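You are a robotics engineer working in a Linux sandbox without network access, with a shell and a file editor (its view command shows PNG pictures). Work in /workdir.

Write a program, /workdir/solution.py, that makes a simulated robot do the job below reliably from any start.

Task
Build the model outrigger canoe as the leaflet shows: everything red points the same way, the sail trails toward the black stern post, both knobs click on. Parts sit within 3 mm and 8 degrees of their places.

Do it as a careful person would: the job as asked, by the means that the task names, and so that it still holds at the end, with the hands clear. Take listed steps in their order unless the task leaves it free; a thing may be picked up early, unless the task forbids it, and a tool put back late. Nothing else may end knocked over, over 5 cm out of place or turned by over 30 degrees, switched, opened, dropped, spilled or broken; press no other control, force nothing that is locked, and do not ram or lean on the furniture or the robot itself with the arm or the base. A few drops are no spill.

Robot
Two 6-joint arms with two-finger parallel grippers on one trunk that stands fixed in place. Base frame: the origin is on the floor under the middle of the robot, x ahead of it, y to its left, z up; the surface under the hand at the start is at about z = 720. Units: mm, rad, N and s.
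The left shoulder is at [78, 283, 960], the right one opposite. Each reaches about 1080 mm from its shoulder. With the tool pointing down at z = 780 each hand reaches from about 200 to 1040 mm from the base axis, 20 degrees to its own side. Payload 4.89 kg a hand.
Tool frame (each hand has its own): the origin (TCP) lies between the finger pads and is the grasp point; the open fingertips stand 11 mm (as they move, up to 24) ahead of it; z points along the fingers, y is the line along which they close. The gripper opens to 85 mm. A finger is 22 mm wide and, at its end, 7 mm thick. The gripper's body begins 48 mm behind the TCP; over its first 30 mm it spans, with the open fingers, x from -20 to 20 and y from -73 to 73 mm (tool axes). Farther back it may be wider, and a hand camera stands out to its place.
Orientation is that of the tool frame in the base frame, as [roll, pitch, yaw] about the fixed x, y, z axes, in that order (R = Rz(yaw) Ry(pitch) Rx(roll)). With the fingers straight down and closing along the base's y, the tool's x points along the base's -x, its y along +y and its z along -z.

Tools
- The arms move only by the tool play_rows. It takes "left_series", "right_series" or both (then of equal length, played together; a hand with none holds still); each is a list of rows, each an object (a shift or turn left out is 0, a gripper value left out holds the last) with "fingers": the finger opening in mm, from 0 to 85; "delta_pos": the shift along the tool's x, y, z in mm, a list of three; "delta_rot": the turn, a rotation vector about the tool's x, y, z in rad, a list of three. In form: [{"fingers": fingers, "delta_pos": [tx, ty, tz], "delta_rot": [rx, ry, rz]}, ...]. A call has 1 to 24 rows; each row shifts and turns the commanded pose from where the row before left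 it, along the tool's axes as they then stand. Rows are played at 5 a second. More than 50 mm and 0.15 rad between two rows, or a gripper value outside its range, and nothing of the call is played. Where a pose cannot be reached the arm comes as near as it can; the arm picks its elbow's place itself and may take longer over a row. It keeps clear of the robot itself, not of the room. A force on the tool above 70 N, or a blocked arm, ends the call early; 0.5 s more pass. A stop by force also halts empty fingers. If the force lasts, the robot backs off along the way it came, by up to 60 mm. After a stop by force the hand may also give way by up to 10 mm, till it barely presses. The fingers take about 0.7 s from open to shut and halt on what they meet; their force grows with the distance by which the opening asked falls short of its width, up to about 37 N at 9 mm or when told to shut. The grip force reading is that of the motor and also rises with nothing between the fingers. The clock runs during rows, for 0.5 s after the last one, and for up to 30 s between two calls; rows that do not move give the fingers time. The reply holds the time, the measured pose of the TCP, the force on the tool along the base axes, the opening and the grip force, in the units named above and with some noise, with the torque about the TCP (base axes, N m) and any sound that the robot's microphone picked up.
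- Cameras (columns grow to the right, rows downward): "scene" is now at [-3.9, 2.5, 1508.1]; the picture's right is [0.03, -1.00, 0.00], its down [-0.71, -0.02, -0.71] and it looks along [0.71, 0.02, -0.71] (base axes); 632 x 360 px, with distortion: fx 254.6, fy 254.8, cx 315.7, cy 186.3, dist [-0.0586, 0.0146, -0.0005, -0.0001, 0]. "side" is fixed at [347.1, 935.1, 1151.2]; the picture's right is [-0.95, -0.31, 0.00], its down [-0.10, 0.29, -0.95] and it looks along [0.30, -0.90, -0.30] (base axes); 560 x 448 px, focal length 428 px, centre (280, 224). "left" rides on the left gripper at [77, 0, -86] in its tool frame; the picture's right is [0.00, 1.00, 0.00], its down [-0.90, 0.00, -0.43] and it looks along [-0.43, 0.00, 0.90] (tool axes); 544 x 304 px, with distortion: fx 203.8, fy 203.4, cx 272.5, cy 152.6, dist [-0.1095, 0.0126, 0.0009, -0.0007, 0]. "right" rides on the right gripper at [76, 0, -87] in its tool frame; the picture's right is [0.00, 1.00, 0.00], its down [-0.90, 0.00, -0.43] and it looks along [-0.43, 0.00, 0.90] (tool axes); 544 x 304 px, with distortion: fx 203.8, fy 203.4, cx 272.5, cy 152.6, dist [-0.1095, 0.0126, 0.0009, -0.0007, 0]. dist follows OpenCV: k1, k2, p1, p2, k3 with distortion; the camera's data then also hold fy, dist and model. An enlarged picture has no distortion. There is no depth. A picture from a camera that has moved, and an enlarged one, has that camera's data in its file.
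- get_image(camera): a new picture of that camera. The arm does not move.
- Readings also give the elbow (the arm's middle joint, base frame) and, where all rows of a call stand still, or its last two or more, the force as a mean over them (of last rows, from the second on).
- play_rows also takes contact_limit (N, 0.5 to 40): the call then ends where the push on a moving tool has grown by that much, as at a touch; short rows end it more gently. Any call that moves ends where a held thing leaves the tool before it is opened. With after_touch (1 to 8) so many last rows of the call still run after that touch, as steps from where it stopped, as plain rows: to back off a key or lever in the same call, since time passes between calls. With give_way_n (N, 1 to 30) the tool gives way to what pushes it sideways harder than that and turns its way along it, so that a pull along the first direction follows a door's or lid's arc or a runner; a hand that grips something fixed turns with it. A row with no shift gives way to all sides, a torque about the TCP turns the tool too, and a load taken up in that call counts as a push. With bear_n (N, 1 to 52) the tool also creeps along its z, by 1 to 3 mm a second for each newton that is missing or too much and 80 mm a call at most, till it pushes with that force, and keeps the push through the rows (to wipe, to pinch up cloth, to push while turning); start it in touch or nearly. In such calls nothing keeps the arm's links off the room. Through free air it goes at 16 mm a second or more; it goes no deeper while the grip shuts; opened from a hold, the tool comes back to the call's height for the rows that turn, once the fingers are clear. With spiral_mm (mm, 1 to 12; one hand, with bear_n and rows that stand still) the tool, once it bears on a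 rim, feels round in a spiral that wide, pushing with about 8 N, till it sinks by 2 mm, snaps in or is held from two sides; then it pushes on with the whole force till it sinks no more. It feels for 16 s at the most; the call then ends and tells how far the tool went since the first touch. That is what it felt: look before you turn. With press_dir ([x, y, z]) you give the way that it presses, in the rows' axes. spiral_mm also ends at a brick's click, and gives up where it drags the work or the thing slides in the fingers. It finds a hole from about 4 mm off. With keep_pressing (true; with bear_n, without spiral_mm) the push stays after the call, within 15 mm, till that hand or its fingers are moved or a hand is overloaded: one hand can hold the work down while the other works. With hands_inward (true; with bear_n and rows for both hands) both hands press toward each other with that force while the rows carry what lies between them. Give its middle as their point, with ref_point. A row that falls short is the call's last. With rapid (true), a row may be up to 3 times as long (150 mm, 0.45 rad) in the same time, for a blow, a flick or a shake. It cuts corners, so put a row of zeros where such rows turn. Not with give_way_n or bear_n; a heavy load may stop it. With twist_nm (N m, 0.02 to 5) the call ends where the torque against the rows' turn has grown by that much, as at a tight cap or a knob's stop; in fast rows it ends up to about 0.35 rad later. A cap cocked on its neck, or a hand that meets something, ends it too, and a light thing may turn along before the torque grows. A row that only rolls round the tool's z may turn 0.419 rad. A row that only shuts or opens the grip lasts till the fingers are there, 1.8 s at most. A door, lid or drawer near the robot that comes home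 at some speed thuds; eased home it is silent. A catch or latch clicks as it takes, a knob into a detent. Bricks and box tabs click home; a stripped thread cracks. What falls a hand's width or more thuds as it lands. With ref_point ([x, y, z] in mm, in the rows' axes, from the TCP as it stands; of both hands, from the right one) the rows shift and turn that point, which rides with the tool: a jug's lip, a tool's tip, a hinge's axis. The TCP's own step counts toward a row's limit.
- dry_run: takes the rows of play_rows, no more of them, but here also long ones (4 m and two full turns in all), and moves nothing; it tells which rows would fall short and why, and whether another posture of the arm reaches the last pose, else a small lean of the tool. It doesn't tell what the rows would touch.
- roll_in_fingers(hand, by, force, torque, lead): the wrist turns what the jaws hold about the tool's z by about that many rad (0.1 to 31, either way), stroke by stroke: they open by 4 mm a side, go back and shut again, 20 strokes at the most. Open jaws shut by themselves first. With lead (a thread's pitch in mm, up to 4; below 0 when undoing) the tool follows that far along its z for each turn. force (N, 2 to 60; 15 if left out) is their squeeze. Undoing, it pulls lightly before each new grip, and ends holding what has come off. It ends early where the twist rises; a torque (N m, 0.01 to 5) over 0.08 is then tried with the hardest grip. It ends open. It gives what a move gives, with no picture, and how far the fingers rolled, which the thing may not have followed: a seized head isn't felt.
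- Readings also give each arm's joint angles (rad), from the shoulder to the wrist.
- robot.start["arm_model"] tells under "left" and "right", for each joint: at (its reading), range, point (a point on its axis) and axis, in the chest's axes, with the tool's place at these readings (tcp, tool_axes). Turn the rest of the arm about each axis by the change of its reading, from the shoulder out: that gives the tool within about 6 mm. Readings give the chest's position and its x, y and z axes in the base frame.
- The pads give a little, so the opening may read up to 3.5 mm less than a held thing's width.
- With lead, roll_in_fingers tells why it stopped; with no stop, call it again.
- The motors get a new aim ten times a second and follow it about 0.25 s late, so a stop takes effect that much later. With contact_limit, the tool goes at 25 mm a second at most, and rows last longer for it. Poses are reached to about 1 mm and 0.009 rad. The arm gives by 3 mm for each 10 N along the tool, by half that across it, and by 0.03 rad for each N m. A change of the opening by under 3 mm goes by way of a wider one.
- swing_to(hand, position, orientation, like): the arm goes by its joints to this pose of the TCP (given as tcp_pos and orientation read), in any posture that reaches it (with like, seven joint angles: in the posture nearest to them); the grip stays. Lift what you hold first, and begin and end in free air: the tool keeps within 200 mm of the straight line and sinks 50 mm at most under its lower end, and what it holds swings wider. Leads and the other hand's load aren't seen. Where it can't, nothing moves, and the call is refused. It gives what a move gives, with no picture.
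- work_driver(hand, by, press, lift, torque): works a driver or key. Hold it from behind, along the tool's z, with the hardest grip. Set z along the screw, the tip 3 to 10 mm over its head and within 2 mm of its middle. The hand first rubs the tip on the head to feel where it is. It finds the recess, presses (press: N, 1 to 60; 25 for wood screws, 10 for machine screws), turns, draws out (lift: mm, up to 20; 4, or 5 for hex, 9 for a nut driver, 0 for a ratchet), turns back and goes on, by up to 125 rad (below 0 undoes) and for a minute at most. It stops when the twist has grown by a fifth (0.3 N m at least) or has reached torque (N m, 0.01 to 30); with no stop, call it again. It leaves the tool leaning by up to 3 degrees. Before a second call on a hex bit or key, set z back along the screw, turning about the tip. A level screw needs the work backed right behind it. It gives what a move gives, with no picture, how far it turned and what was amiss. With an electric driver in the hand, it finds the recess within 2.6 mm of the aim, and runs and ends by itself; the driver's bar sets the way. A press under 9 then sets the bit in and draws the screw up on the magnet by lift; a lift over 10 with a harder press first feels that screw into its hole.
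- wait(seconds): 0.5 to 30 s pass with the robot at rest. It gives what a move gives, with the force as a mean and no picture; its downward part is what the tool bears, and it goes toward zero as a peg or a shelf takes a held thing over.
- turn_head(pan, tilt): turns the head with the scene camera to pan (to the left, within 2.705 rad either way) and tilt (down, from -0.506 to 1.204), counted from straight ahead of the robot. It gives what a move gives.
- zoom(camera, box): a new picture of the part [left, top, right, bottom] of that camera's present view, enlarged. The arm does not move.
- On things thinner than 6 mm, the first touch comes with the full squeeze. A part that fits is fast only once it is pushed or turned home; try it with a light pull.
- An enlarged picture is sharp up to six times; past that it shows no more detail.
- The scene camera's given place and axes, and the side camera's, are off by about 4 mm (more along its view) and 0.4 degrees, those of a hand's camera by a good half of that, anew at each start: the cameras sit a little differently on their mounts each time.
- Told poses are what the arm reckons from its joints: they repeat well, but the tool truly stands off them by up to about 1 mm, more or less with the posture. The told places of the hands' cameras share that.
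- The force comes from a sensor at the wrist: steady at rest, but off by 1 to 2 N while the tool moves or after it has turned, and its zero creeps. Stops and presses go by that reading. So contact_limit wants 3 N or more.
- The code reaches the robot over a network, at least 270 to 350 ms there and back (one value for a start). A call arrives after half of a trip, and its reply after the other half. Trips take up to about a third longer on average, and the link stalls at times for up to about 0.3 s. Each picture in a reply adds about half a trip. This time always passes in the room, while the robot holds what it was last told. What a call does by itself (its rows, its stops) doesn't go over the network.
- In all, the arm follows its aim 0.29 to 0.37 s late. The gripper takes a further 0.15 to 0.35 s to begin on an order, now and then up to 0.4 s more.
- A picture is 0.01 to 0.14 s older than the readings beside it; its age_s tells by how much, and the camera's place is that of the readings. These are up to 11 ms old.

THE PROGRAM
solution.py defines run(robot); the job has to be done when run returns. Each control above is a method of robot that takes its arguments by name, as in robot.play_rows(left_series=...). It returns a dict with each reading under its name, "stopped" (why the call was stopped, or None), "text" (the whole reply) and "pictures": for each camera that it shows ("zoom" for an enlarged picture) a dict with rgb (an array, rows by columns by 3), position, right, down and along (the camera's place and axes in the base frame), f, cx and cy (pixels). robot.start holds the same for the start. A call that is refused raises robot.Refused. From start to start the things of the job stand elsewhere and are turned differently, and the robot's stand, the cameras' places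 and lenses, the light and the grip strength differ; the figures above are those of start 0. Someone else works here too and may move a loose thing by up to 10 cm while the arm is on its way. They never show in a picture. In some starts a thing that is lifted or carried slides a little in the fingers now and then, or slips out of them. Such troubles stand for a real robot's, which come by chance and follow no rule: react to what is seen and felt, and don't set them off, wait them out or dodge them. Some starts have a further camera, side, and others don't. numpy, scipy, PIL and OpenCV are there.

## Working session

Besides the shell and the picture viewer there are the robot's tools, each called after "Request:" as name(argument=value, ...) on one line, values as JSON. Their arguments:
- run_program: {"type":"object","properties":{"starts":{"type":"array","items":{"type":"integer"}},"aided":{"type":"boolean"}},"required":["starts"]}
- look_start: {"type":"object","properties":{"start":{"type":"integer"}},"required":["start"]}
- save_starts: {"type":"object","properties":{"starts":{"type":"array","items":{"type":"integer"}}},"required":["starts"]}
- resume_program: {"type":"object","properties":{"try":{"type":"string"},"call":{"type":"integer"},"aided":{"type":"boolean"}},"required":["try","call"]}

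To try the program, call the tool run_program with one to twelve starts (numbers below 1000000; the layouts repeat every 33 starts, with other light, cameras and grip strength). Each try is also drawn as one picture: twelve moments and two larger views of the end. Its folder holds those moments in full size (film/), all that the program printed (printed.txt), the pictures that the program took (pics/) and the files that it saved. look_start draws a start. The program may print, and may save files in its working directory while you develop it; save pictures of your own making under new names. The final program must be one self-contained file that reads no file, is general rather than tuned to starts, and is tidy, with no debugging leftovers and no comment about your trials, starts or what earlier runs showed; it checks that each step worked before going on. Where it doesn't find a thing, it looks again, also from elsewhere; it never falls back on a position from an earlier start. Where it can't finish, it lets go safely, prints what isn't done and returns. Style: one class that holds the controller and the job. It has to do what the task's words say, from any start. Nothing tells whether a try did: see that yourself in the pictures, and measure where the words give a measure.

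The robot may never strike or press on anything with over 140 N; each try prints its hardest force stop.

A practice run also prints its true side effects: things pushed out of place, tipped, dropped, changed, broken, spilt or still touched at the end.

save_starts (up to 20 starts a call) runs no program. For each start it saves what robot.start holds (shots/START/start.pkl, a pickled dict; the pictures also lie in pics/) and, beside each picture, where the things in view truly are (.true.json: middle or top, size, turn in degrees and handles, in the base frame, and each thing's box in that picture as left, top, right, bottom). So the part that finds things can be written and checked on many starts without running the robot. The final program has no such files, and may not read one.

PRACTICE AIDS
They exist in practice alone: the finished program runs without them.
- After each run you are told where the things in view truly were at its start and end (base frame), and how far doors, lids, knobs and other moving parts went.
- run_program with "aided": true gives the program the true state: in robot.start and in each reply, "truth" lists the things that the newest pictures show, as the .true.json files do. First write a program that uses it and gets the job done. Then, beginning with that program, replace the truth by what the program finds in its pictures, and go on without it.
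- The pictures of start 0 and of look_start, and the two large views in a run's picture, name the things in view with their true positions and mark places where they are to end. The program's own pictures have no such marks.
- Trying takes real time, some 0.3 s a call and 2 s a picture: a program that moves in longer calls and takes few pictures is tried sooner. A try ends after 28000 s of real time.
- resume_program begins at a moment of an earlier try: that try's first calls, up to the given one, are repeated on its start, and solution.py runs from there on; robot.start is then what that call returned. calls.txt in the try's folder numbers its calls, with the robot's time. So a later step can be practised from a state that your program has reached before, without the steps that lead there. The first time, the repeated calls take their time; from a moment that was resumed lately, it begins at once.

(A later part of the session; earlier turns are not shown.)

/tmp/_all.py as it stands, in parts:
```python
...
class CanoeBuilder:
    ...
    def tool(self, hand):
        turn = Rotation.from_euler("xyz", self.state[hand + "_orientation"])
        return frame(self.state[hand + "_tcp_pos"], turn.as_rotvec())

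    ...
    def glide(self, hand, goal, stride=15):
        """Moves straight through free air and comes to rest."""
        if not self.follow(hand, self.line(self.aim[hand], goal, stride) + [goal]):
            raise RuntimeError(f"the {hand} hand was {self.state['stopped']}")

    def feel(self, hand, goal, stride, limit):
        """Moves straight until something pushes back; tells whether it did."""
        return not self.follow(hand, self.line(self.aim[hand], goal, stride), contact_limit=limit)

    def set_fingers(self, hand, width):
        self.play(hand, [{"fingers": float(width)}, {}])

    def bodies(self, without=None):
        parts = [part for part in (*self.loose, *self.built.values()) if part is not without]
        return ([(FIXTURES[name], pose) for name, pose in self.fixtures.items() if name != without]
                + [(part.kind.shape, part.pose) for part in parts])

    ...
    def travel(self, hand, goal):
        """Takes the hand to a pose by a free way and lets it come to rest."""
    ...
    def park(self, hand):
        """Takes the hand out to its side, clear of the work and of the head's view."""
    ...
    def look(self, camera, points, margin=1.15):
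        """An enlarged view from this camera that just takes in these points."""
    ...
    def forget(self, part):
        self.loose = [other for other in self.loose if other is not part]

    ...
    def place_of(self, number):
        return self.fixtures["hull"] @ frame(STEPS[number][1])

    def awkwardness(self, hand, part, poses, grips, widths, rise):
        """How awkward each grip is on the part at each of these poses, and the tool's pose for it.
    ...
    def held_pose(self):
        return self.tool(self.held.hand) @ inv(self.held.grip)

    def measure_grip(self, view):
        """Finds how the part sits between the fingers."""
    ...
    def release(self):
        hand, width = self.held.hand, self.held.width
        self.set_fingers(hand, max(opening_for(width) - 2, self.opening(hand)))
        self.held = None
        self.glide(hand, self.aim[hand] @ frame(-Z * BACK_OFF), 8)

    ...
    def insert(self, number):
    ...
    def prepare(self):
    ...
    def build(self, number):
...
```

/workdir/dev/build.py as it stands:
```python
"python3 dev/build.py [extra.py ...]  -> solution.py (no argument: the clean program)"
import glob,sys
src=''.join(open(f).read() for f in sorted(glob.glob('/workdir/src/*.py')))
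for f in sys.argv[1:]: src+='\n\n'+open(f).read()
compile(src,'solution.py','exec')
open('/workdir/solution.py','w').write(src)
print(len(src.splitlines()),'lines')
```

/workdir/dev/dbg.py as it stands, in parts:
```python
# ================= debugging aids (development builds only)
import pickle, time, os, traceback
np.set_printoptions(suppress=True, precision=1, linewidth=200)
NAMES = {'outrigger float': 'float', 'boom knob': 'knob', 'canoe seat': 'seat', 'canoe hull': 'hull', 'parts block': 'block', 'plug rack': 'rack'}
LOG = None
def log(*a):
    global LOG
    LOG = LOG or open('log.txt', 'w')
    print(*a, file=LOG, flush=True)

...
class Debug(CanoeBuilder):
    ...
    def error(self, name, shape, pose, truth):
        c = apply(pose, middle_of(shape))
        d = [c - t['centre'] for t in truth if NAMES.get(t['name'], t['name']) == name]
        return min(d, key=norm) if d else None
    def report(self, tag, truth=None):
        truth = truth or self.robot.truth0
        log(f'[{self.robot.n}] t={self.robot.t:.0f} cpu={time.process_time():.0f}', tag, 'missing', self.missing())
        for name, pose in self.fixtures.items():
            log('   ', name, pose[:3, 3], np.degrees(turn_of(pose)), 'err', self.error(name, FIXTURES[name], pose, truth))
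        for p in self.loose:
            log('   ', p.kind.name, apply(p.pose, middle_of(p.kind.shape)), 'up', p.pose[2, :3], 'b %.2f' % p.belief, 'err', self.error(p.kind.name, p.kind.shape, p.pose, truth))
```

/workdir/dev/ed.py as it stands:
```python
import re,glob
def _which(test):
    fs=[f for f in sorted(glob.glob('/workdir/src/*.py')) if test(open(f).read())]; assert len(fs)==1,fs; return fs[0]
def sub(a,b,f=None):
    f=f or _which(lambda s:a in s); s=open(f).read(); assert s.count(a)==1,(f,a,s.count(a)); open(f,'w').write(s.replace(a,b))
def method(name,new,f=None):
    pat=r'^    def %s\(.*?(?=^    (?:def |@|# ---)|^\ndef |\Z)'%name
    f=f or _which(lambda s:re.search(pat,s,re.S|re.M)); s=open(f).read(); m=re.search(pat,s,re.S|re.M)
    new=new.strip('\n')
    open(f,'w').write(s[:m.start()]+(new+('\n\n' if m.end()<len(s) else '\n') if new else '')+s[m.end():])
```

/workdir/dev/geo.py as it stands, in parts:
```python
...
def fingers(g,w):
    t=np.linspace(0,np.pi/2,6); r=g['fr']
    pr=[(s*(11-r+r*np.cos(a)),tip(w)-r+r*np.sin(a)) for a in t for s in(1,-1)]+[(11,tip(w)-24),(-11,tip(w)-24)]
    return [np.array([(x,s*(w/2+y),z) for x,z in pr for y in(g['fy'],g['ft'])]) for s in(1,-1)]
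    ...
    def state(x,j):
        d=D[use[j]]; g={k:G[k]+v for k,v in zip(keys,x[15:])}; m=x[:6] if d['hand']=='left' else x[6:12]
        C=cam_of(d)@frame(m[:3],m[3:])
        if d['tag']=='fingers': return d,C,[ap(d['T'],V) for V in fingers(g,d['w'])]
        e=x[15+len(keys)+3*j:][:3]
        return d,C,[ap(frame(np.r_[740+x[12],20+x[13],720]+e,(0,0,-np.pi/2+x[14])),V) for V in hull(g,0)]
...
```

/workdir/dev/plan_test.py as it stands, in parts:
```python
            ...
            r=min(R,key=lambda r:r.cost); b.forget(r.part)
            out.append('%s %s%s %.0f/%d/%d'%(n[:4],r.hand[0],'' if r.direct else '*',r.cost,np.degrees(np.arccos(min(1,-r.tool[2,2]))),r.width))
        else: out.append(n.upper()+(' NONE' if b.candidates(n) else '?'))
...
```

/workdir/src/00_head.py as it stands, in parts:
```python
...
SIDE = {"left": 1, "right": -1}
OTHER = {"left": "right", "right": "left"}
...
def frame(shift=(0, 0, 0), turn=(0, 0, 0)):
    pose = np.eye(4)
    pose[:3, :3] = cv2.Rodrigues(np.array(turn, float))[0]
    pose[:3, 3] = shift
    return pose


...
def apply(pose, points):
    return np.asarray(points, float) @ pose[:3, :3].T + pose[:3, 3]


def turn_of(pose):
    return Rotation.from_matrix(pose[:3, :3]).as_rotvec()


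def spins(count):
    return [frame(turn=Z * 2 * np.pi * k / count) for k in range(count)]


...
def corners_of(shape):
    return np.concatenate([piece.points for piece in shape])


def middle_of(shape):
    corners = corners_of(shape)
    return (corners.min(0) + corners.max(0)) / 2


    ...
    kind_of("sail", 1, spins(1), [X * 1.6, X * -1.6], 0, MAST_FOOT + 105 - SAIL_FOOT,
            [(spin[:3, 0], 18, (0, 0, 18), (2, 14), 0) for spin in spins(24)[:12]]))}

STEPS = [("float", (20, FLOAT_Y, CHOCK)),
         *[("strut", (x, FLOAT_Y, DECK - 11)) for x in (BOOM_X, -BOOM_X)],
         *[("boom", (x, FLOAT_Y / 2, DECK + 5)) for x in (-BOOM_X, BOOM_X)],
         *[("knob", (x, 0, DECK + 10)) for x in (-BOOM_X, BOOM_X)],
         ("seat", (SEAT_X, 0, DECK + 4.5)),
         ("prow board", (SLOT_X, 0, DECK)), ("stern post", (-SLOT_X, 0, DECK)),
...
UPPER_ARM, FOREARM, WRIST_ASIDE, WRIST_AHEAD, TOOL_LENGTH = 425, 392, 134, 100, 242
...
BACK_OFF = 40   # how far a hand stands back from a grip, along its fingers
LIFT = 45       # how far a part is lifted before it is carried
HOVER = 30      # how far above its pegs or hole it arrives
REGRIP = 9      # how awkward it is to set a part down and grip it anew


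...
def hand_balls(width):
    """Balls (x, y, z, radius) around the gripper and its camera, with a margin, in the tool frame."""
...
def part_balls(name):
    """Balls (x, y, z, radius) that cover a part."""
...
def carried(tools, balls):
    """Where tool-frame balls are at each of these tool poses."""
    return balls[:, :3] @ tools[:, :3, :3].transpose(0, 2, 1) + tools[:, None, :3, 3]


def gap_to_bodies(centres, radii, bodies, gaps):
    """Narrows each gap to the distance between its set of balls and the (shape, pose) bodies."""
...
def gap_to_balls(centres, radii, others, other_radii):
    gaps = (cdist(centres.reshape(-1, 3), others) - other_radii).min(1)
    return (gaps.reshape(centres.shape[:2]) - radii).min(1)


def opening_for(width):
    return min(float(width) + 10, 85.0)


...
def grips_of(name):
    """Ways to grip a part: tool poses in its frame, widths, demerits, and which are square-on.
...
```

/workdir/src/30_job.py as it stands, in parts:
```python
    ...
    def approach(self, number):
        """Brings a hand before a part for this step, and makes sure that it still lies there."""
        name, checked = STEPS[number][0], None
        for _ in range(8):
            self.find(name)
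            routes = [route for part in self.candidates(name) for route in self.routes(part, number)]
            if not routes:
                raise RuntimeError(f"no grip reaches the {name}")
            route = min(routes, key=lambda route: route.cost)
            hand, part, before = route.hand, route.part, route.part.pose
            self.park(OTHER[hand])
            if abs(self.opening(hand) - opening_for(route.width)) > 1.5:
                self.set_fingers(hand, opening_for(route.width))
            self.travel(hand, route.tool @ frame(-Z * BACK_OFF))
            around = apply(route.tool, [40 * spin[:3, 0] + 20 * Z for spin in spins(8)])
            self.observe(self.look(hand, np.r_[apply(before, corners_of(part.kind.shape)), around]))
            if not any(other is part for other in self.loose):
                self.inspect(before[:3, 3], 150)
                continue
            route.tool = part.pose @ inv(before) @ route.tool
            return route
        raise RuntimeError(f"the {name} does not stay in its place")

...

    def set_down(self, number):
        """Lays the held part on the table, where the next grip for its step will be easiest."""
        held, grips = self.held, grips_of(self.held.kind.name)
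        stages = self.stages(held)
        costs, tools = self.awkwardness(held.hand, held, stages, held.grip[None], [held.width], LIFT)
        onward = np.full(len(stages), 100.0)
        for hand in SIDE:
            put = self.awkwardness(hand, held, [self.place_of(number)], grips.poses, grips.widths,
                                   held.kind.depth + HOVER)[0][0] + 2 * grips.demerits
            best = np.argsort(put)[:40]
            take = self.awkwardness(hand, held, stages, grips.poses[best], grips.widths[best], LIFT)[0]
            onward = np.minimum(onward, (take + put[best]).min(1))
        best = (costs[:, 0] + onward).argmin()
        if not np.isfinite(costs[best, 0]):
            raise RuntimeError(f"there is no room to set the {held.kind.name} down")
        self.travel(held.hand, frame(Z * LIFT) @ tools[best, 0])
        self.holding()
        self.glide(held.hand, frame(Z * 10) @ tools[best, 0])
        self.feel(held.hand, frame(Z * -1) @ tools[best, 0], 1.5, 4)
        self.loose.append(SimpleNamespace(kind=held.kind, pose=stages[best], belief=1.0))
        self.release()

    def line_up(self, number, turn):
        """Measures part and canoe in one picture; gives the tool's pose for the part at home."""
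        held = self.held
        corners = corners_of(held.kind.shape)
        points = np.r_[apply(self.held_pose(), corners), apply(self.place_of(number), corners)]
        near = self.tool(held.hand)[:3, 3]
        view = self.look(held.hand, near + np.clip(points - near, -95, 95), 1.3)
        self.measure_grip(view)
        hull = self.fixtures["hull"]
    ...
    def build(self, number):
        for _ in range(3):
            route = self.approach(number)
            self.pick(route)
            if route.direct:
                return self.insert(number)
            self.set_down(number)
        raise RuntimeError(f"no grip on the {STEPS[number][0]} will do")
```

```bash
cd /workdir && cat > /tmp/e.py <<'EOF'
exec(open('/workdir/dev/ed.py').read())
sub('''            [(spin[:3, 0], 18, (0, 0, 18), (2, 14), 0) for spin in spins(24)[:12]]))}''',
'''            [(spin[:3, 0], 18, (0, 0, 18), (2, 14), 0) for spin in spins(24)[:12]]
            + [(Y, 6.6, (0, 0, 199), (2, 10), 2)]))}''')
sub('''REGRIP = 9      # how awkward it is to set a part down and grip it anew
''','''DETOUR = 7      # how awkward it is to change grips, or to turn a part by gripping it
''')
method('routes','''
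    def placing_costs(self, hand, part, number):
        grips = grips_of(part.kind.name)
        return 2 * grips.demerits + self.awkwardness(hand, part, [self.place_of(number)], grips.poses, grips.widths,
                                                     part.kind.depth + HOVER)[0][0]

    def best_stage(self, hand, part, number, poses, widths, costs):
        """Where, and with which of these grips, to set a part down so that it can be built in from there."""
        stages, grips = self.stages(part), grips_of(part.kind.name)
        onward = np.full(len(stages), 60.0)
        for taker in SIDE:
            put = self.placing_costs(taker, part, number)
            best = np.argsort(put)[:40]
            take = self.awkwardness(taker, part, stages, grips.poses[best], grips.widths[best], LIFT)[0]
            onward = np.minimum(onward, (take + put[best]).min(1))
        total, tools = self.awkwardness(hand, part, stages, poses, widths, LIFT)
        total += costs + onward[:, None]
        stage, index = np.unravel_index(total.argmin(), total.shape)
        return SimpleNamespace(cost=total.min(), index=index, pose=stages[stage], tool=tools[stage, index])

    def best_meeting(self, hand, part, number, poses, widths, costs):
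        """Where, and with which of these grips, to offer a part to the other hand, and how that takes it."""
        taker, grips = OTHER[hand], grips_of(part.kind.name)
        put = np.where(grips.plain, 0, 1) + self.placing_costs(taker, part, number)
        takes = np.argsort(put)[:40]
        middle = apply(self.fixtures["hull"], (0, -270, 110 + np.ptp(corners_of(part.kind.shape)[:, 2]) / 2))
        meetings = np.array([frame(middle * (1, 0, 1), X * roll) @ frame(turn=turn) @ frame(-middle_of(part.kind.shape))
                             for roll in (0, 0.39, 0.79, -0.39) for turn in Rotation.create_group("O").as_rotvec()])
        lone = SimpleNamespace(kind=SimpleNamespace(same=np.eye(4)[None]))
        give, offers = self.awkwardness(hand, lone, meetings, poses, widths, 0)
        take, reaches = self.awkwardness(taker, lone, meetings, grips.poses[takes], grips.widths[takes], 0)
        gaps = np.zeros((len(poses), len(takes)))
        for (i, j), _ in np.ndenumerate(gaps):
            own, other = hand_balls(opening_for(widths[i])), hand_balls(opening_for(grips.widths[takes[j]]))
            gaps[i, j] = gap_to_balls(carried(poses[[i]], own), own[:, 3],
                                      apply(grips.poses[takes[j]], other[:, :3]), other[:, 3])[0]
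        wrists = [SIDE[hand] * (tools[..., 1, 3] - TOOL_LENGTH * tools[..., 1, 2]) for tools in (offers, reaches)]
        total = ((give / 2 + costs)[:, :, None] + (take / 2 + put[takes])[:, None] + 12 * np.exp(-abs(gaps) / 8)
                 + np.where((gaps > 5) & (wrists[0][:, :, None] - wrists[1][:, None] > 200), 0, np.inf))
        meeting, index, j = np.unravel_index(total.argmin(), total.shape)
        return SimpleNamespace(cost=total.min(), index=index, tool=offers[meeting, index],
                               grip=grips.poses[takes[j]], width=grips.widths[takes[j]])

    def routes(self, part, number):
        """Ways to pick a part up for a step, each with what is to be done with it next.

        Only if no plain way is good is it handed over, set down, or turned by the closing fingers.
        """
        grips, routes = grips_of(part.kind.name), []
        middle, balls = frame(apply(part.pose, middle_of(part.kind.shape))), part_balls(part.kind.name)
        off_middle = norm(grips.poses[:, :3, 3] + 15 * grips.poses[:, :3, 2] - middle_of(part.kind.shape), axis=1)
        for turn in (0, 0.2, -0.2, 0.4, -0.4):
            pose, widths = middle @ frame(turn=Z * turn) @ inv(middle) @ part.pose, grips.widths + 28 * abs(turn)
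            if turn and (len(part.kind.same) > 2 or gap_to_bodies(
                    carried(pose[None], balls), balls[:, 3], self.bodies(part), np.ones(1))[0] < 0):
                continue
            takes = {hand: self.awkwardness(hand, part, [pose], grips.poses, widths, LIFT) for hand in SIDE}
            for change, planner in ((None, None), (self.hand_over, self.best_meeting), (self.set_down, self.best_stage)):
                for hand, ((costs,), (tools,)) in takes.items():
                    costs = costs + (np.where(off_middle < 20, DETOUR + 10 * abs(turn), np.inf) if turn else 0)
                    best = np.argsort(costs + grips.demerits)[:30]
                    if not np.isfinite(costs[best[0]]):
                        continue
                    if change:
                        plan = planner(hand, part, number, grips.poses[best], grips.widths[best],
                                       (costs + grips.demerits)[best])
                        index, cost = best[plan.index], plan.cost + DETOUR
                    else:
                        costs += self.placing_costs(hand, part, number)
                        index, cost = costs.argmin(), costs.min()
                    if np.isfinite(cost):
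                        routes.append(SimpleNamespace(cost=cost, part=part, hand=hand, change=change, tool=tools[index],
                                                      grip=grips.poses[index], width=grips.widths[index],
                                                      opening=opening_for(widths[index])))
                if any(route.cost < DETOUR + (12 if change else 4) for route in routes):
                    return routes
        return routes
''')
sub('''            if abs(self.opening(hand) - opening_for(route.width)) > 1.5:
                self.set_fingers(hand, opening_for(route.width))''','''            if abs(self.opening(hand) - route.opening) > 1.5:
                self.set_fingers(hand, route.opening)''')
sub('''        name, checked = STEPS[number][0], None
''','''        name = STEPS[number][0]
''')
method('pick','''
    def grasp(self, hand, kind, tool, grip, width):
        """Moves in along the fingers and shuts them; gives the hold if the part is between them."""
        self.glide(hand, tool @ frame(-Z * (BACK_OFF - 8)))
        if not self.feel(hand, tool, 4, 8):
            opening = self.opening(hand)
            self.set_fingers(hand, max(width - 14, 0))
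            miss = inv(tool) @ self.tool(hand)
            hold = SimpleNamespace(hand=hand, kind=kind, width=width,
                                   grip=grip @ frame(miss[:3, 3] * (1, 0, 1), turn_of(miss) * Y))
            if self.is_firm(hold):
                return hold
            self.set_fingers(hand, min(opening, 85))
        self.glide(hand, tool @ frame(-Z * BACK_OFF), 8)
        raise RuntimeError(f"the fingers did not get hold of the {kind.name}")

    def pick(self, route):
        self.held = self.grasp(route.hand, route.part.kind, route.tool, route.grip, route.width)
        self.forget(route.part)
        self.glide(route.hand, frame(Z * LIFT) @ route.tool, 8)
        self.holding()
''')
method('holding','''
    def is_firm(self, hold):
        return -4 < self.opening(hold.hand) - hold.width < 2.5

    def holding(self):
        if not self.is_firm(self.held):
            raise RuntimeError(f"the {self.held.kind.name} has slipped")
''')
method('set_down','''
    def set_down(self, number):
        """Lays the held part on the table, where the next grip for its step will be easiest."""
        held = self.held
        stage = self.best_stage(held.hand, held, number, held.grip[None], [held.width], 0)
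        if not np.isfinite(stage.cost):
            raise RuntimeError(f"there is no room to set the {held.kind.name} down")
        self.travel(held.hand, frame(Z * LIFT) @ stage.tool)
        self.holding()
        self.glide(held.hand, frame(Z * 10) @ stage.tool)
        self.feel(held.hand, frame(Z * -1) @ stage.tool, 1.5, 4)
        self.loose.append(SimpleNamespace(kind=held.kind, pose=stage.pose, belief=1.0))
        self.release()

    def hand_over(self, number):
        """Passes the held part to the other hand, in a grip that can build it in."""
        held, taker = self.held, OTHER[self.held.hand]
        meeting = self.best_meeting(held.hand, held, number, held.grip[None], [held.width], 0)
        if not np.isfinite(meeting.cost):
            raise RuntimeError(f"the {held.kind.name} cannot be handed over")
        self.travel(held.hand, meeting.tool)
        self.set_fingers(taker, opening_for(meeting.width))
        self.travel(taker, self.held_pose() @ meeting.grip @ frame(-Z * BACK_OFF))
        self.holding()
        self.measure_grip(self.look(taker, apply(self.held_pose(), corners_of(held.kind.shape)), 1.4))
        hold = self.grasp(taker, held.kind, self.held_pose() @ meeting.grip, meeting.grip, meeting.width)
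        self.release()
        self.held = hold
        self.park(held.hand)
''')
sub('''            if route.direct:
                return self.insert(number)
            self.set_down(number)
''','''            if route.change:
                route.change(number)
            if self.held:
                return self.insert(number)
''')
sub("""'' if r.direct else '*'""","""('' if not r.change else '*' if r.change==b.set_down else '>')+('~' if r.opening>opening_for(r.width) else '')""",'/workdir/dev/plan_test.py')
EOF
python3 /tmp/e.py; export OMP_NUM_THREADS=1 OPENBLAS_NUM_THREADS=1; (python3 dev/plan_test.py 0 1 2 3 4 5 6 7 8 9 > /tmp/p1.txt 2>&1 &  python3 dev/plan_test.py 10 11 12 13 14 15 16 17 18 19 >/tmp/p2.txt 2>&1; wait); cat /tmp/p1.txt /tmp/p2.txt | sed -E 's/[a-z]{4} [lr] [0-4]\/[0-9]+\/[0-9]+\|?//g'
```

```text
0 stru l 7/59/15|prow l> 14/0/15|sail l 5/11/6 8s
1 STRUT?|prow l> 14/0/15|sail l 5/11/6 6s
2 stru l 6/49/15|prow l> 14/0/15|sail l 5/2/6 5s
3 floa r~ 14/40/25|stru l 5/40/15|prow l> 14/0/15|sail l 6/32/6 6s
4 floa r 6/0/20|stru r 9/40/15|KNOB NONE|PROW BOARD NONE|sail r 8/48/6 3s
5 seat r 5/9/62|prow l> 17/0/15|sail l> 13/1/6 5s
6 prow l> 15/0/76|sail l 5/21/6 6s
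7 prow l>~ 26/29/15|sail l 6/32/6 8s
8 prow l> 14/0/15|sail l 6/32/6 8s
9 stru l 12/59/15|prow l> 14/0/15|sail l 5/11/6 8s
10 prow l> 14/0/15|sail l 5/38/18 10s
11 prow l> 13/0/15|sail l 7/42/6 6s
12 PROW BOARD NONE|sail r 5/38/18 5s
13 prow l> 14/0/15|sail l 6/22/6 7s
14 stru l 6/59/15|seat r 6/19/62|prow l~ 18/18/12|sail l 5/38/18 6s
15 boom l 6/9/14|seat r~ 19/39/62|prow l> 15/19/15|sail l 5/11/6 8s
16 floa r 7/19/20|STRUT?|prow l> 14/9/15|sail l 6/32/6 4s
17 boom r 7/9/14|prow l> 15/9/76|sail l 5/12/6 7s
18 prow l> 13/0/15|sail l 7/32/6 6s
19 STRUT NONE|boom r 5/0/14|knob r 8/9/19|KNOB NONE|prow l> 13/0/15|sail l 10/42/6 4s
```

```bash
cd /workdir && cat >> dev/dbg.py <<'EOF'
    def at(self): return f'[{self.robot.n} t={self.robot.t:.0f} c={time.process_time():.0f}]'
    def diff(self, a, b, ref=None):
        "b relative to a: shift and turn in the hull's axes (or ref's)"
        R = (self.fixtures['hull'] if ref is None else ref)[:3, :3]
        return '%s %s°' % (np.round(R.T @ (b[:3, 3] - a[:3, 3]), 2).tolist(), np.round(np.degrees(R.T @ turn_of(b @ inv(a))), 1).tolist())
    def force(self, hand): return np.round(self.fixtures['hull'][:3, :3].T @ self.state[hand + '_contact_force'], 1).tolist()
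    def pick(self, route):
        p = route.part
        log(self.at(), 'PICK', p.kind.name, route.hand, 'cost %.1f' % route.cost, route.change and route.change.__name__, 'w', route.width, 'tilt %.0f' % np.degrees(np.arccos(min(1, -route.tool[2, 2]))),
            'at', apply(p.pose, middle_of(p.kind.shape)), 'b %.2f' % p.belief, 'err', self.error(p.kind.name, p.kind.shape, p.pose, self.robot.truth))
        super().pick(route)
    def grasp(self, hand, kind, tool, grip, width):
        h = super().grasp(hand, kind, tool, grip, width)
        log(self.at(), '  grasped', hand, 'w', self.opening(hand), 'miss', self.diff(tool, self.tool(hand)), 'F', self.force(hand))
        return h
    def measure_grip(self, view):
        a = self.held_pose(); f = super().measure_grip(view); k = self.held.kind
        log(self.at(), '  in hand (tool axes)', self.diff(a, self.held_pose(), self.tool(self.held.hand)), 'sup %.2f n %d' % (f.support, f.count), 'w', self.opening(self.held.hand), 'err', self.error(k.name, k.shape, self.held_pose(), self.robot.truth))
        return f
    def line_up(self, number, turn):
        self.home = super().line_up(number, turn)
        log(self.at(), '  hull shift', self.diff(self.place_of(number) @ turn @ self.held.grip, self.home))
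        return self.home
    home = None
    def play(self, hand, rows, **o):
        r = super().play(hand, rows, **o)
        if self.home is not None and self.held: log(self.at(), '    ', {k: v for k, v in o.items() if k != 'press_dir'}, 'off home', self.diff(self.home, self.tool(hand)), 'F', self.force(hand), 'w', self.opening(hand))
        return r
    def verify(self, hand, number):
        self.home = None
        f = super().verify(hand, number); p = self.built[number]
        log(self.at(), '  VERIFY', self.diff(p.pose, f.pose), 'b %.2f seen %.2f' % (f.belief, f.seen), 'goal-truth', self.error(p.kind.name, p.kind.shape, p.pose, self.robot.truth))
        return f
EOF
cat > dev/t_job.py <<'EOF'
def run(robot):
    b = Debug(robot)
    try:
        b.prepare(); b.report('prepared'); log('table', b.table)
        for n in range(len(STEPS)):
            log(b.at(), 'STEP', n, STEPS[n][0]); b.build(n)
        for h in SIDE: b.park(h)
        print('done')
    except Exception:
        log(traceback.format_exc()); print(traceback.format_exc()[-300:])
EOF
python3 - <<'EOF'
exec(open('/workdir/dev/ed.py').read())
sub("import pickle, time, os, traceback\n","import pickle, time, os, traceback\ncv2.setNumThreads(1)\n",'/workdir/dev/dbg.py')
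EOF
python3 dev/build.py dev/dbg.py dev/t_job.py
```

```text
1539 lines
```

Request:
run_program(starts=[6,10], aided=true)

```text
start 6: the program ran to its end; ended at 409 s after 121 calls; force stops 0; side effects: canoe boom1 is still touched; canoe strut1 does not stay where it was left; canoe float does not stay where it was left; picture: runs/009_start6/film.png
truly, at the start (base frame, mm): outrigger float middle [777.0, -344.0, 731.0], turned 5.0 degrees; strut middle [810.0, 446.0, 743.0], turned -93.0 degrees; boom middle [599.0, -78.0, 725.0], turned 166.0 degrees; strut middle [463.0, 271.0, 743.0], turned -32.0 degrees; boom middle [707.0, -237.0, 725.0], turned 119.0 degrees; canoe seat middle [868.0, -83.0, 724.0], turned 12.0 degrees; prow board middle [692.0, 421.0, 726.0], turned 0.0 degrees; stern post middle [801.0, 319.0, 779.0], turned -90.0 degrees; mast middle [691.0, 334.0, 777.0], turned -90.0 degrees; sail middle [861.0, 337.0, 855.0], turned -90.0 degrees; boom knob middle [634.0, -402.0, 728.0], turned -6.0 degrees; boom knob middle [764.0, -396.0, 728.0], turned -144.0 degrees; canoe hull middle [735.0, 20.0, 764.0], turned -90.0 degrees; parts block middle [751.0, 334.0, 746.0], turned -90.0 degrees; green coral middle [659.0, -467.0, 749.0], turned -90.0 degrees; purple coral middle [713.0, -468.0, 757.0], turned -90.0 degrees
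truly, at the end (base frame, mm): outrigger float middle [673.0, -8.0, 788.0], turned -90.0 degrees; strut middle [673.0, 85.0, 786.0], turned -80.0 degrees; boom middle [731.0, 86.0, 802.0], turned 87.0 degrees; strut middle [674.0, -50.0, 822.0], turned -47.0 degrees; boom middle [727.0, -53.0, 845.0], turned 90.0 degrees; canoe seat middle [868.0, -83.0, 724.0], turned 12.0 degrees; prow board middle [692.0, 421.0, 726.0], turned 0.0 degrees; stern post middle [801.0, 319.0, 779.0], turned -90.0 degrees; mast middle [691.0, 334.0, 777.0], turned -90.0 degrees; sail middle [861.0, 337.0, 855.0], turned -90.0 degrees; boom knob middle [634.0, -402.0, 728.0], turned -6.0 degrees; boom knob middle [764.0, -396.0, 728.0], turned -144.0 degrees; canoe hull middle [735.0, 10.0, 789.0], turned -92.0 degrees; leaflet middle [1024.0, 20.0, 853.0], turned -90.0 degrees; parts block middle [751.0, 334.0, 746.0], turned -90.0 degrees; purple coral middle [713.0, -468.0, 757.0], turned -90.0 degrees

                                         ~~~~~~~^^^
  File "solution.py", line 1435, in build
    return self.insert(number)
           ~~~~~~~~~~~^^^^^^^^
  File "solution.py", line 1404, in insert
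    raise RuntimeError(f"the {kind.name} does not go home")
RuntimeError: the boom does not go home

start 10: the program ran to its end; ended at 594 s after 72 calls; force stops 0; side effects: canoe float is still touched; picture: runs/009_start10/film.png
truly, at the start (base frame, mm): outrigger float middle [572.0, -428.0, 731.0], turned 9.0 degrees; strut middle [559.0, 267.0, 743.0], turned 109.0 degrees; boom middle [699.0, -301.0, 725.0], turned -88.0 degrees; strut middle [517.0, 185.0, 743.0], turned -65.0 degrees; boom middle [564.0, -251.0, 725.0], turned -87.0 degrees; canoe seat middle [522.0, -151.0, 724.0], turned 81.0 degrees; prow board middle [480.0, 260.0, 726.0], turned -5.0 degrees; stern post middle [814.0, 319.0, 779.0], turned -83.0 degrees; mast middle [703.0, 322.0, 777.0], turned -83.0 degrees; sail middle [872.0, 344.0, 855.0], turned -83.0 degrees; boom knob middle [843.0, -438.0, 728.0], turned 135.0 degrees; boom knob middle [833.0, -208.0, 728.0], turned -96.0 degrees; canoe hull middle [685.0, -30.0, 764.0], turned -90.0 degrees; parts block middle [763.0, 329.0, 746.0], turned -83.0 degrees
truly, at the end (base frame, mm): outrigger float middle [621.0, -45.0, 792.0], turned 90.0 degrees; strut middle [559.0, 267.0, 743.0], turned 109.0 degrees; boom middle [699.0, -301.0, 725.0], turned -88.0 degrees; strut middle [517.0, 185.0, 743.0], turned -65.0 degrees; boom middle [564.0, -251.0, 725.0], turned -87.0 degrees; canoe seat middle [522.0, -151.0, 724.0], turned 81.0 degrees; prow board middle [480.0, 260.0, 726.0], turned -5.0 degrees; stern post middle [814.0, 319.0, 779.0], turned -83.0 degrees; mast middle [703.0, 322.0, 777.0], turned -83.0 degrees; sail middle [872.0, 344.0, 855.0], turned -83.0 degrees; boom knob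 middle [843.0, -438.0, 728.0], turned 135.0 degrees; boom knob middle [833.0, -208.0, 728.0], turned -96.0 degrees; canoe hull middle [685.0, -30.0, 764.0], turned -90.0 degrees; leaflet middle [967.0, 12.0, 853.0], turned -90.0 degrees; parts block middle [763.0, 329.0, 746.0], turned -83.0 degrees
                                         ~~~~~~~^^^
  File "solution.py", line 1435, in build
    return self.insert(number)
           ~~~~~~~~~~~^^^^^^^^
  File "solution.py", line 1404, in insert
    raise RuntimeError(f"the {kind.name} does not go home")
RuntimeError: the float does not go home
```

```bash
cd /workdir; grep -v "^    [a-z]" runs/009_start6/log.txt | cut -c1-200 | head -90; echo; head -n 42 runs/009_start10/log.txt | cut -c1-200
```

```text
  [22] stopped: stopped in row 15 (right hand): the force on the tool changed by as much as was asked; the commanded pose now lies on the row's line, as far along as the tool got
[32] t=129 cpu=93 prepared missing []
table 719.3733453712346
[32 t=129 c=93] STEP 0 float
[36 t=164 c=98] PICK float right cost 0.7 None w 25 tilt 1 at [ 776.4 -344.4  731.6] b 0.90 err [-0.6 -0.4  0.6]
[39 t=176 c=98]   grasped right w 25.0 miss [-0.37, 0.36, -0.09] [-0.2, 0.2, 0.2]° F [-0.0, 0.5, 0.6]
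[43 t=184 c=98]   in hand (tool axes) [0.23, -0.96, -0.43] [-0.1, 1.0, 0.1]° sup 0.90 n 176 w 25.0 err [-1.2  0.4  0.6]
[43 t=184 c=99]   hull shift [-0.05, -0.47, 1.53] [0.0, 0.0, -0.1]°
[44 t=187 c=99]      {} off home [-0.95, -0.18, 10.96] [-0.1, -0.3, 0.1]° F [0.7, 0.6, -1.0] w 25.0
  [45] stopped: stopped in row 10 (right hand): the force on the tool changed by as much as was asked; the commanded pose now lies on the row's line, as far along as the tool got
[45 t=190 c=99]      {'contact_limit': 8} off home [-0.25, 0.12, 0.96] [-0.1, -0.3, 0.1]° F [-0.3, 0.5, 1.8] w 25.0
  [46] stopped: stopped in row 8 (right hand): the force on the tool changed by as much as was asked; the commanded pose now lies on the row's line, as far along as the tool got
[46 t=192 c=99]      {'contact_limit': 12} off home [-0.25, 0.12, 0.96] [-0.1, -0.3, 0.1]° F [-0.1, 0.2, 0.6] w 25.0
[47 t=194 c=99]      {} off home [-0.25, 0.12, 0.96] [-0.1, -0.3, 0.1]° F [0.1, -0.2, -0.2] w 25.0
[48 t=195 c=99]      {} off home [-0.25, 0.12, 0.96] [-0.1, -0.3, 0.1]° F [0.0, -0.3, -0.3] w 32.8
[50 t=198 c=99]   VERIFY [-0.99, -0.48, 3.74] [0.0, 1.4, 0.0]° b 0.94 seen 0.96 goal-truth [-0.6  0.  -1.5]
[50 t=198 c=99] STEP 1 strut
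[53 t=205 c=101] PICK strut right cost 3.0 None w 15 tilt 0 at [462.6 270.1 742.2] b 0.78 err [-0.4 -0.9 -0.8]
[56 t=212 c=101]   grasped right w 14.8 miss [-1.08, 0.45, 0.24] [-0.0, 0.1, -0.0]° F [-0.1, -0.2, 0.1]
[60 t=220 c=101]   in hand (tool axes) [0.04, -1.01, -0.46] [0.0, 0.6, 0.0]° sup 0.57 n 171 w 14.8 err [-1.4 -0.5 -0.1]
[60 t=220 c=101]   hull shift [0.84, -0.27, -0.19] [0.0, 0.0, 0.3]°
[61 t=222 c=101]      {} off home [-0.07, 0.6, 14.42] [-0.2, 0.1, -0.3]° F [0.4, -0.1, -0.1] w 14.8
  [62] stopped: stopped in row 13 (right hand): the force on the tool changed by as much as was asked; the commanded pose now lies on the row's line, as far along as the tool got
[62 t=225 c=101]      {'contact_limit': 8} off home [-0.07, 0.5, 1.42] [-0.2, 0.2, -0.3]° F [-0.1, -0.2, 1.0] w 14.8
  [63] stopped: stopped in row 7 (right hand): the force on the tool changed by as much as was asked; the commanded pose now lies on the row's line, as far along as the tool got
[63 t=228 c=101]      {'contact_limit': 12} off home [-0.17, 0.6, 1.42] [-0.2, 0.2, -0.3]° F [-0.2, -0.5, 1.2] w 14.8
[64 t=229 c=101]      {} off home [-0.17, 0.6, 1.42] [-0.2, 0.1, -0.3]° F [-0.3, -0.3, -0.1] w 14.8
[65 t=231 c=101]      {} off home [-0.17, 0.6, 1.42] [-0.2, 0.1, -0.3]° F [-0.2, -0.4, -0.1] w 22.6
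[67 t=233 c=101]   VERIFY [0.05, 0.07, 1.69] [0.1, -0.4, -0.7]° b 0.71 seen 1.00 goal-truth [-1.6  0.  -1.6]
[67 t=233 c=101] STEP 2 strut
[71 t=245 c=102] PICK strut left cost 2.6 None w 15 tilt 10 at [810.9 446.1 742.3] b 0.69 err [ 0.9  0.1 -0.7]
[74 t=251 c=102]   grasped left w 14.8 miss [0.82, -0.18, 0.76] [-0.1, -0.4, 0.0]° F [0.1, -0.3, -0.3]
[78 t=259 c=103]   in hand (tool axes) [0.0, 0.0, 0.0] [0.0, -0.0, 0.0]° sup 0.42 n 183 w 14.8 err [-0.4 -0.5 -1. ]
[78 t=259 c=103]   hull shift [-3.59, 1.86, -0.38] [0.0, -0.0, -0.2]°
[79 t=262 c=103]      {} off home [1.18, -0.54, 16.01] [-0.0, -0.1, 0.3]° F [0.0, -0.7, -0.3] w 14.8
  [80] stopped: stopped in row 7 (left hand): the force on the tool changed by as much as was asked; the commanded pose now lies on the row's line, as far along as the tool got
[80 t=264 c=103]      {'contact_limit': 8} off home [0.28, -0.54, 12.71] [-0.0, -0.2, 0.3]° F [1.0, 0.6, 1.2] w 14.8
  [81] the left tool went since the first touch [-2.3, -2.1, -2.5]
[81 t=282 c=103]      {'bear_n': 12, 'spiral_mm': 3} off home [2.29, -2.63, 9.91] [0.4, -0.2, -0.3]° F [-1.4, 1.0, 6.8] w 14.8
  [82] stopped: stopped in row 4 (left hand): it sank and bears again, or is held from two sides; the commanded pose is now the measured one
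  [82] the left tool went since the first touch [0.7, -0.5, -11.2]
[82 t=288 c=103]      {'bear_n': 12, 'spiral_mm': 3} off home [2.99, -2.03, -0.99] [-0.1, -3.2, 0.1]° F [0.1, 0.5, 1.0] w 14.8
  [83] stopped: stopped in row 8 (left hand): the force on the tool changed by as much as was asked; the commanded pose now lies on the row's line, as far along as the tool got
[83 t=290 c=103]      {'contact_limit': 12} off home [2.89, -1.73, -1.19] [-0.1, -3.4, 0.1]° F [-0.1, -0.1, 1.4] w 14.8
[84 t=291 c=103]      {} off home [2.99, -1.63, -1.19] [-0.1, -3.4, 0.1]° F [-0.1, -0.4, 0.8] w 14.8
[85 t=293 c=103]      {} off home [2.99, -1.63, -1.09] [-0.1, -3.4, 0.1]° F [0.1, -0.1, 0.4] w 22.6
[87 t=296 c=103]   VERIFY [-1.3, 1.59, 1.84] [0.2, 1.1, 0.6]° b 0.57 seen 1.00 goal-truth [-0.4 -2.  -0.6]
[87 t=296 c=103] STEP 3 boom
[89 t=300 c=105] PICK boom left cost 1.6 None w 14 tilt 0 at [599.9 -78.6 724.7] b 0.91 err [ 0.9 -0.6 -0.3]
[92 t=308 c=105]   grasped left w 14.0 miss [-0.34, -0.39, -1.11] [-0.2, 0.1, 0.1]° F [0.2, 0.0, -0.3]
[96 t=316 c=105]   in hand (tool axes) [0.07, 0.16, -0.84] [0.0, 0.6, -0.2]° sup 0.83 n 231 w 14.0 err [-0.6 -0.3  0.8]
[96 t=316 c=105]   hull shift [0.7, 0.55, 0.74] [0.0, 0.0, 0.2]°
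[97 t=319 c=105]      {} off home [-0.3, -0.33, 24.12] [0.1, 0.4, 0.1]° F [0.5, 1.5, 1.7] w 14.0
  [98] stopped: stopped in row 17 (left hand): the force on the tool changed by as much as was asked; the commanded pose now lies on the row's line, as far along as the tool got
[98 t=323 c=105]      {'contact_limit': 8} off home [-0.2, -0.23, 7.02] [-0.3, 0.3, 0.1]° F [0.3, -0.3, 0.6] w 14.0
  [99] stopped: stopped in row 4 (left hand): it sank and bears again, or is held from two sides; the commanded pose is now the measured one
  [99] the left tool went since the first touch [-1.1, -2.6, -8.1]
[99 t=338 c=105]      {'bear_n': 12, 'spiral_mm': 3} off home [2.5, -1.22, -1.08] [2.4, 0.5, -2.5]° F [0.0, -0.5, 1.4] w 14.0
  [100] stopped: stopped in row 8 (left hand): the force on the tool changed by as much as was asked; the commanded pose now lies on the row's line, as far along as the tool got
[100 t=340 c=105]      {'contact_limit': 12} off home [2.6, -0.92, -1.08] [2.4, 0.5, -2.5]° F [-0.3, -0.5, 1.4] w 14.0
[101 t=342 c=105]      {} off home [2.6, -0.92, -1.08] [2.4, 0.5, -2.5]° F [-0.9, -0.1, 0.7] w 14.0
[102 t=344 c=105]      {} off home [2.6, -0.92, -1.08] [2.4, 0.5, -2.5]° F [-0.4, 0.3, -0.2] w 21.8
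[104 t=346 c=105]   VERIFY [3.07, -0.03, 2.37] [-0.6, 0.1, -1.8]° b 0.77 seen 0.98 goal-truth [-0.9  3.  -1.6]
[104 t=346 c=105] STEP 4 boom
[108 t=358 c=107] PICK boom right cost 1.5 None w 14 tilt 0 at [ 707.5 -237.   724.8] b 0.90 err [ 0.5  0.  -0.2]
[111 t=366 c=107]   grasped right w 14.0 miss [-0.3, -0.88, -1.8] [0.4, -0.4, 0.6]° F [0.2, -0.2, 0.4]
[115 t=374 c=107]   in hand (tool axes) [0.86, 0.01, -0.21] [0.0, 0.1, -0.2]° sup 0.80 n 228 w 14.0 err [ 0.4 -0.4  0.3]
[115 t=374 c=108]   hull shift [2.57, 0.86, 0.45] [-0.0, -0.0, -0.3]°
[116 t=376 c=108]      {} off home [-0.52, -1.96, 23.08] [0.1, -0.2, 0.3]° F [0.0, -0.1, -0.1] w 14.0
  [117] stopped: stopped in row 5 (right hand): the force on the tool changed by as much as was asked; the commanded pose now lies on the row's line, as far along as the tool got
[117 t=378 c=108]      {'contact_limit': 8} off home [-0.72, -1.86, 21.68] [0.1, -0.2, 0.3]° F [-0.1, 0.1, 1.4] w 14.0
  [118] stopped: stopped in row 4 (right hand): it sank and bears again, or is held from two sides; the commanded pose is now the measured one
  [118] the right tool went since the first touch [2.0, -3.0, -7.1]
[118 t=386 c=108]      {'bear_n': 12, 'spiral_mm': 3} off home [2.27, -0.06, 14.28] [-2.5, 0.3, -0.2]° F [0.8, 1.0, 2.6] w 14.0
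  [119] the right tool went since the first touch [0.3, -1.4, -3.5]
[119 t=404 c=108]      {'bear_n': 12, 'spiral_mm': 3} off home [3.47, 0.55, 10.68] [-2.5, 0.5, -4.4]° F [-2.7, 2.5, 6.0] w 14.0
  [120] stopped: stopped in row 8 (right hand): the force on the tool changed by as much as was asked; the commanded pose now lies on the row's line, as far along as the tool got
[120 t=406 c=108]      {'contact_limit': 12} off home [4.17, 0.25, 10.48] [-2.0, 0.4, -3.8]° F [0.2, 1.1, 2.3] w 14.0
[121 t=409 c=108]      {} off home [0.07, -0.77, 51.28] [-0.7, -0.2, -0.2]° F [0.3, -0.4, -7.1] w 14.4
Traceback (most recent call last):
  File "solution.py", line 1535, in run
  File "solution.py", line 1435, in build
  File "solution.py", line 1404, in insert
RuntimeError: the boom does not go home


  [22] stopped: stopped in row 15 (right hand): the force on the tool changed by as much as was asked; the commanded pose now lies on the row's line, as far along as the tool got
[46] t=370 cpu=325 prepared missing ['float']
    hull [735.8 -30.6 719.2] [  0.   -0.  -90.1] err [ 0.8 -0.5 -0.6]
    block [764.2 330.5 719.4] [  0.   -0.2 -83.5] err [ 1.1  1.6 -0.6]
    leaflet [892.2   6.9 719.3] [  0.   -0.  -89.9] err None
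    mast [700.3 322.4 776.7] up [-0. -0.  1.] b 0.46 err [-2.7  0.4 -0.3]
    stern post [814.4 320.3 778.1] up [-0.  0.  1.] b 0.63 err [ 0.4  1.3 -0.9]
    sail [871.7 345.5 855.8] up [ 0. -0.  1.] b 0.85 err [-0.3  1.5  0.8]
    boom [ 699.6 -301.2  723.8] up [-0. -0.  1.] b 0.73 err [ 0.6 -0.2 -1.2]
    knob [ 831.8 -209.8  727.5] up [-0.  0.  1.] b 0.87 err [-1.2 -1.8 -0.5]
    knob [ 843.6 -442.1  727.8] up [ 0. -0.  1.] b 0.81 err [ 0.6 -4.1 -0.2]
    prow board [480.  261.6 725.4] up [-0.  1. -0.] b 0.74 err [-0.   1.6 -0.6]
    strut [516.9 184.9 741.6] up [ 0. -0.  1.] b 0.67 err [-0.1 -0.1 -1.4]
    knob [567.9 275.2 728.7] up [-1.  0.  0.] b 0.55 err [-265.1  483.2    0.7]
    seat [ 521.5 -151.3  723.2] up [-0. -0.  1.] b 0.90 err [-0.5 -0.3 -0.8]
    boom [ 563.9 -251.8  723.8] up [0. 0. 1.] b 0.62 err [-0.1 -0.8 -1.2]
    strut [559.9 269.5 742. ] up [ 0. -0.  1.] b 0.85 err [ 0.9  2.5 -1. ]
table 719.0733453712345
[46 t=370 c=325] STEP 0 float
[59 t=522 c=446] PICK float right cost 1.0 None w 25 tilt 2 at [ 567.5 -429.5  730.2] b 0.71 err [-4.5 -1.5 -0.8]
[62 t=542 c=446]   grasped right w 24.8 miss [-0.74, 0.48, -0.45] [-0.0, -0.1, -0.1]° F [0.1, -0.3, 0.0]
[66 t=550 c=446]   in hand (tool axes) [0.02, 1.37, -1.21] [0.2, -1.7, -0.1]° sup 0.72 n 203 w 24.8 err [-0.5 -5.7  0.9]
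[66 t=550 c=446]   hull shift [0.5, -1.26, 0.71] [0.0, -0.0, 0.4]°
[67 t=552 c=446]      {} off home [0.35, 0.18, 11.11] [0.0, 0.2, 0.1]° F [2.4, -2.4, -1.4] w 24.8
  [68] stopped: stopped in row 6 (right hand): the force on the tool changed by as much as was asked; the commanded pose now lies on the row's line, as far along as the tool got
[68 t=555 c=446]      {'contact_limit': 8} off home [0.25, 0.28, 9.51] [0.0, 0.2, 0.1]° F [-0.3, 1.0, 0.7] w 24.8
  [69] the right tool went since the first touch [-2.5, -0.1, -0.5]
[69 t=572 c=446]      {'bear_n': 12, 'spiral_mm': 3} off home [0.75, -2.32, 9.11] [-0.1, -0.3, -0.0]° F [3.3, 1.6, 7.3] w 24.8
  [70] the right tool went since the first touch [-2.8, 0.0, -0.3]
[70 t=589 c=446]      {'bear_n': 12, 'spiral_mm': 3} off home [0.36, -4.92, 8.81] [0.3, -0.3, 0.8]° F [4.8, 0.2, 8.2] w 24.8
  [71] stopped: stopped in row 7 (right hand): the force on the tool changed by as much as was asked; the commanded pose now lies on the row's line, as far along as the tool got
[71 t=592 c=446]      {'contact_limit': 12} off home [-0.04, -5.13, 8.51] [0.4, -0.4, 0.5]° F [0.0, -0.4, 1.3] w 24.8
[72 t=594 c=446]      {} off home [-0.55, -0.02, 37.71] [-0.6, 0.2, -0.6]° F [-1.2, -0.2, -0.6] w 24.8
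Traceback (most recent call last):
  File "solution.py", line 1535, in run
    log(b.at(), 'STEP', n, STEPS[n][0]); b.build(n)
                                         ~~~~~~~^^^
  File "solution.py", line 1435, in build
    return self.insert(number)
           ~~~~~~~~~~~^^^^^^^^
  File "solution.py", line 1404, in insert
    raise RuntimeError(f"the {kind.name} does not go home")
```

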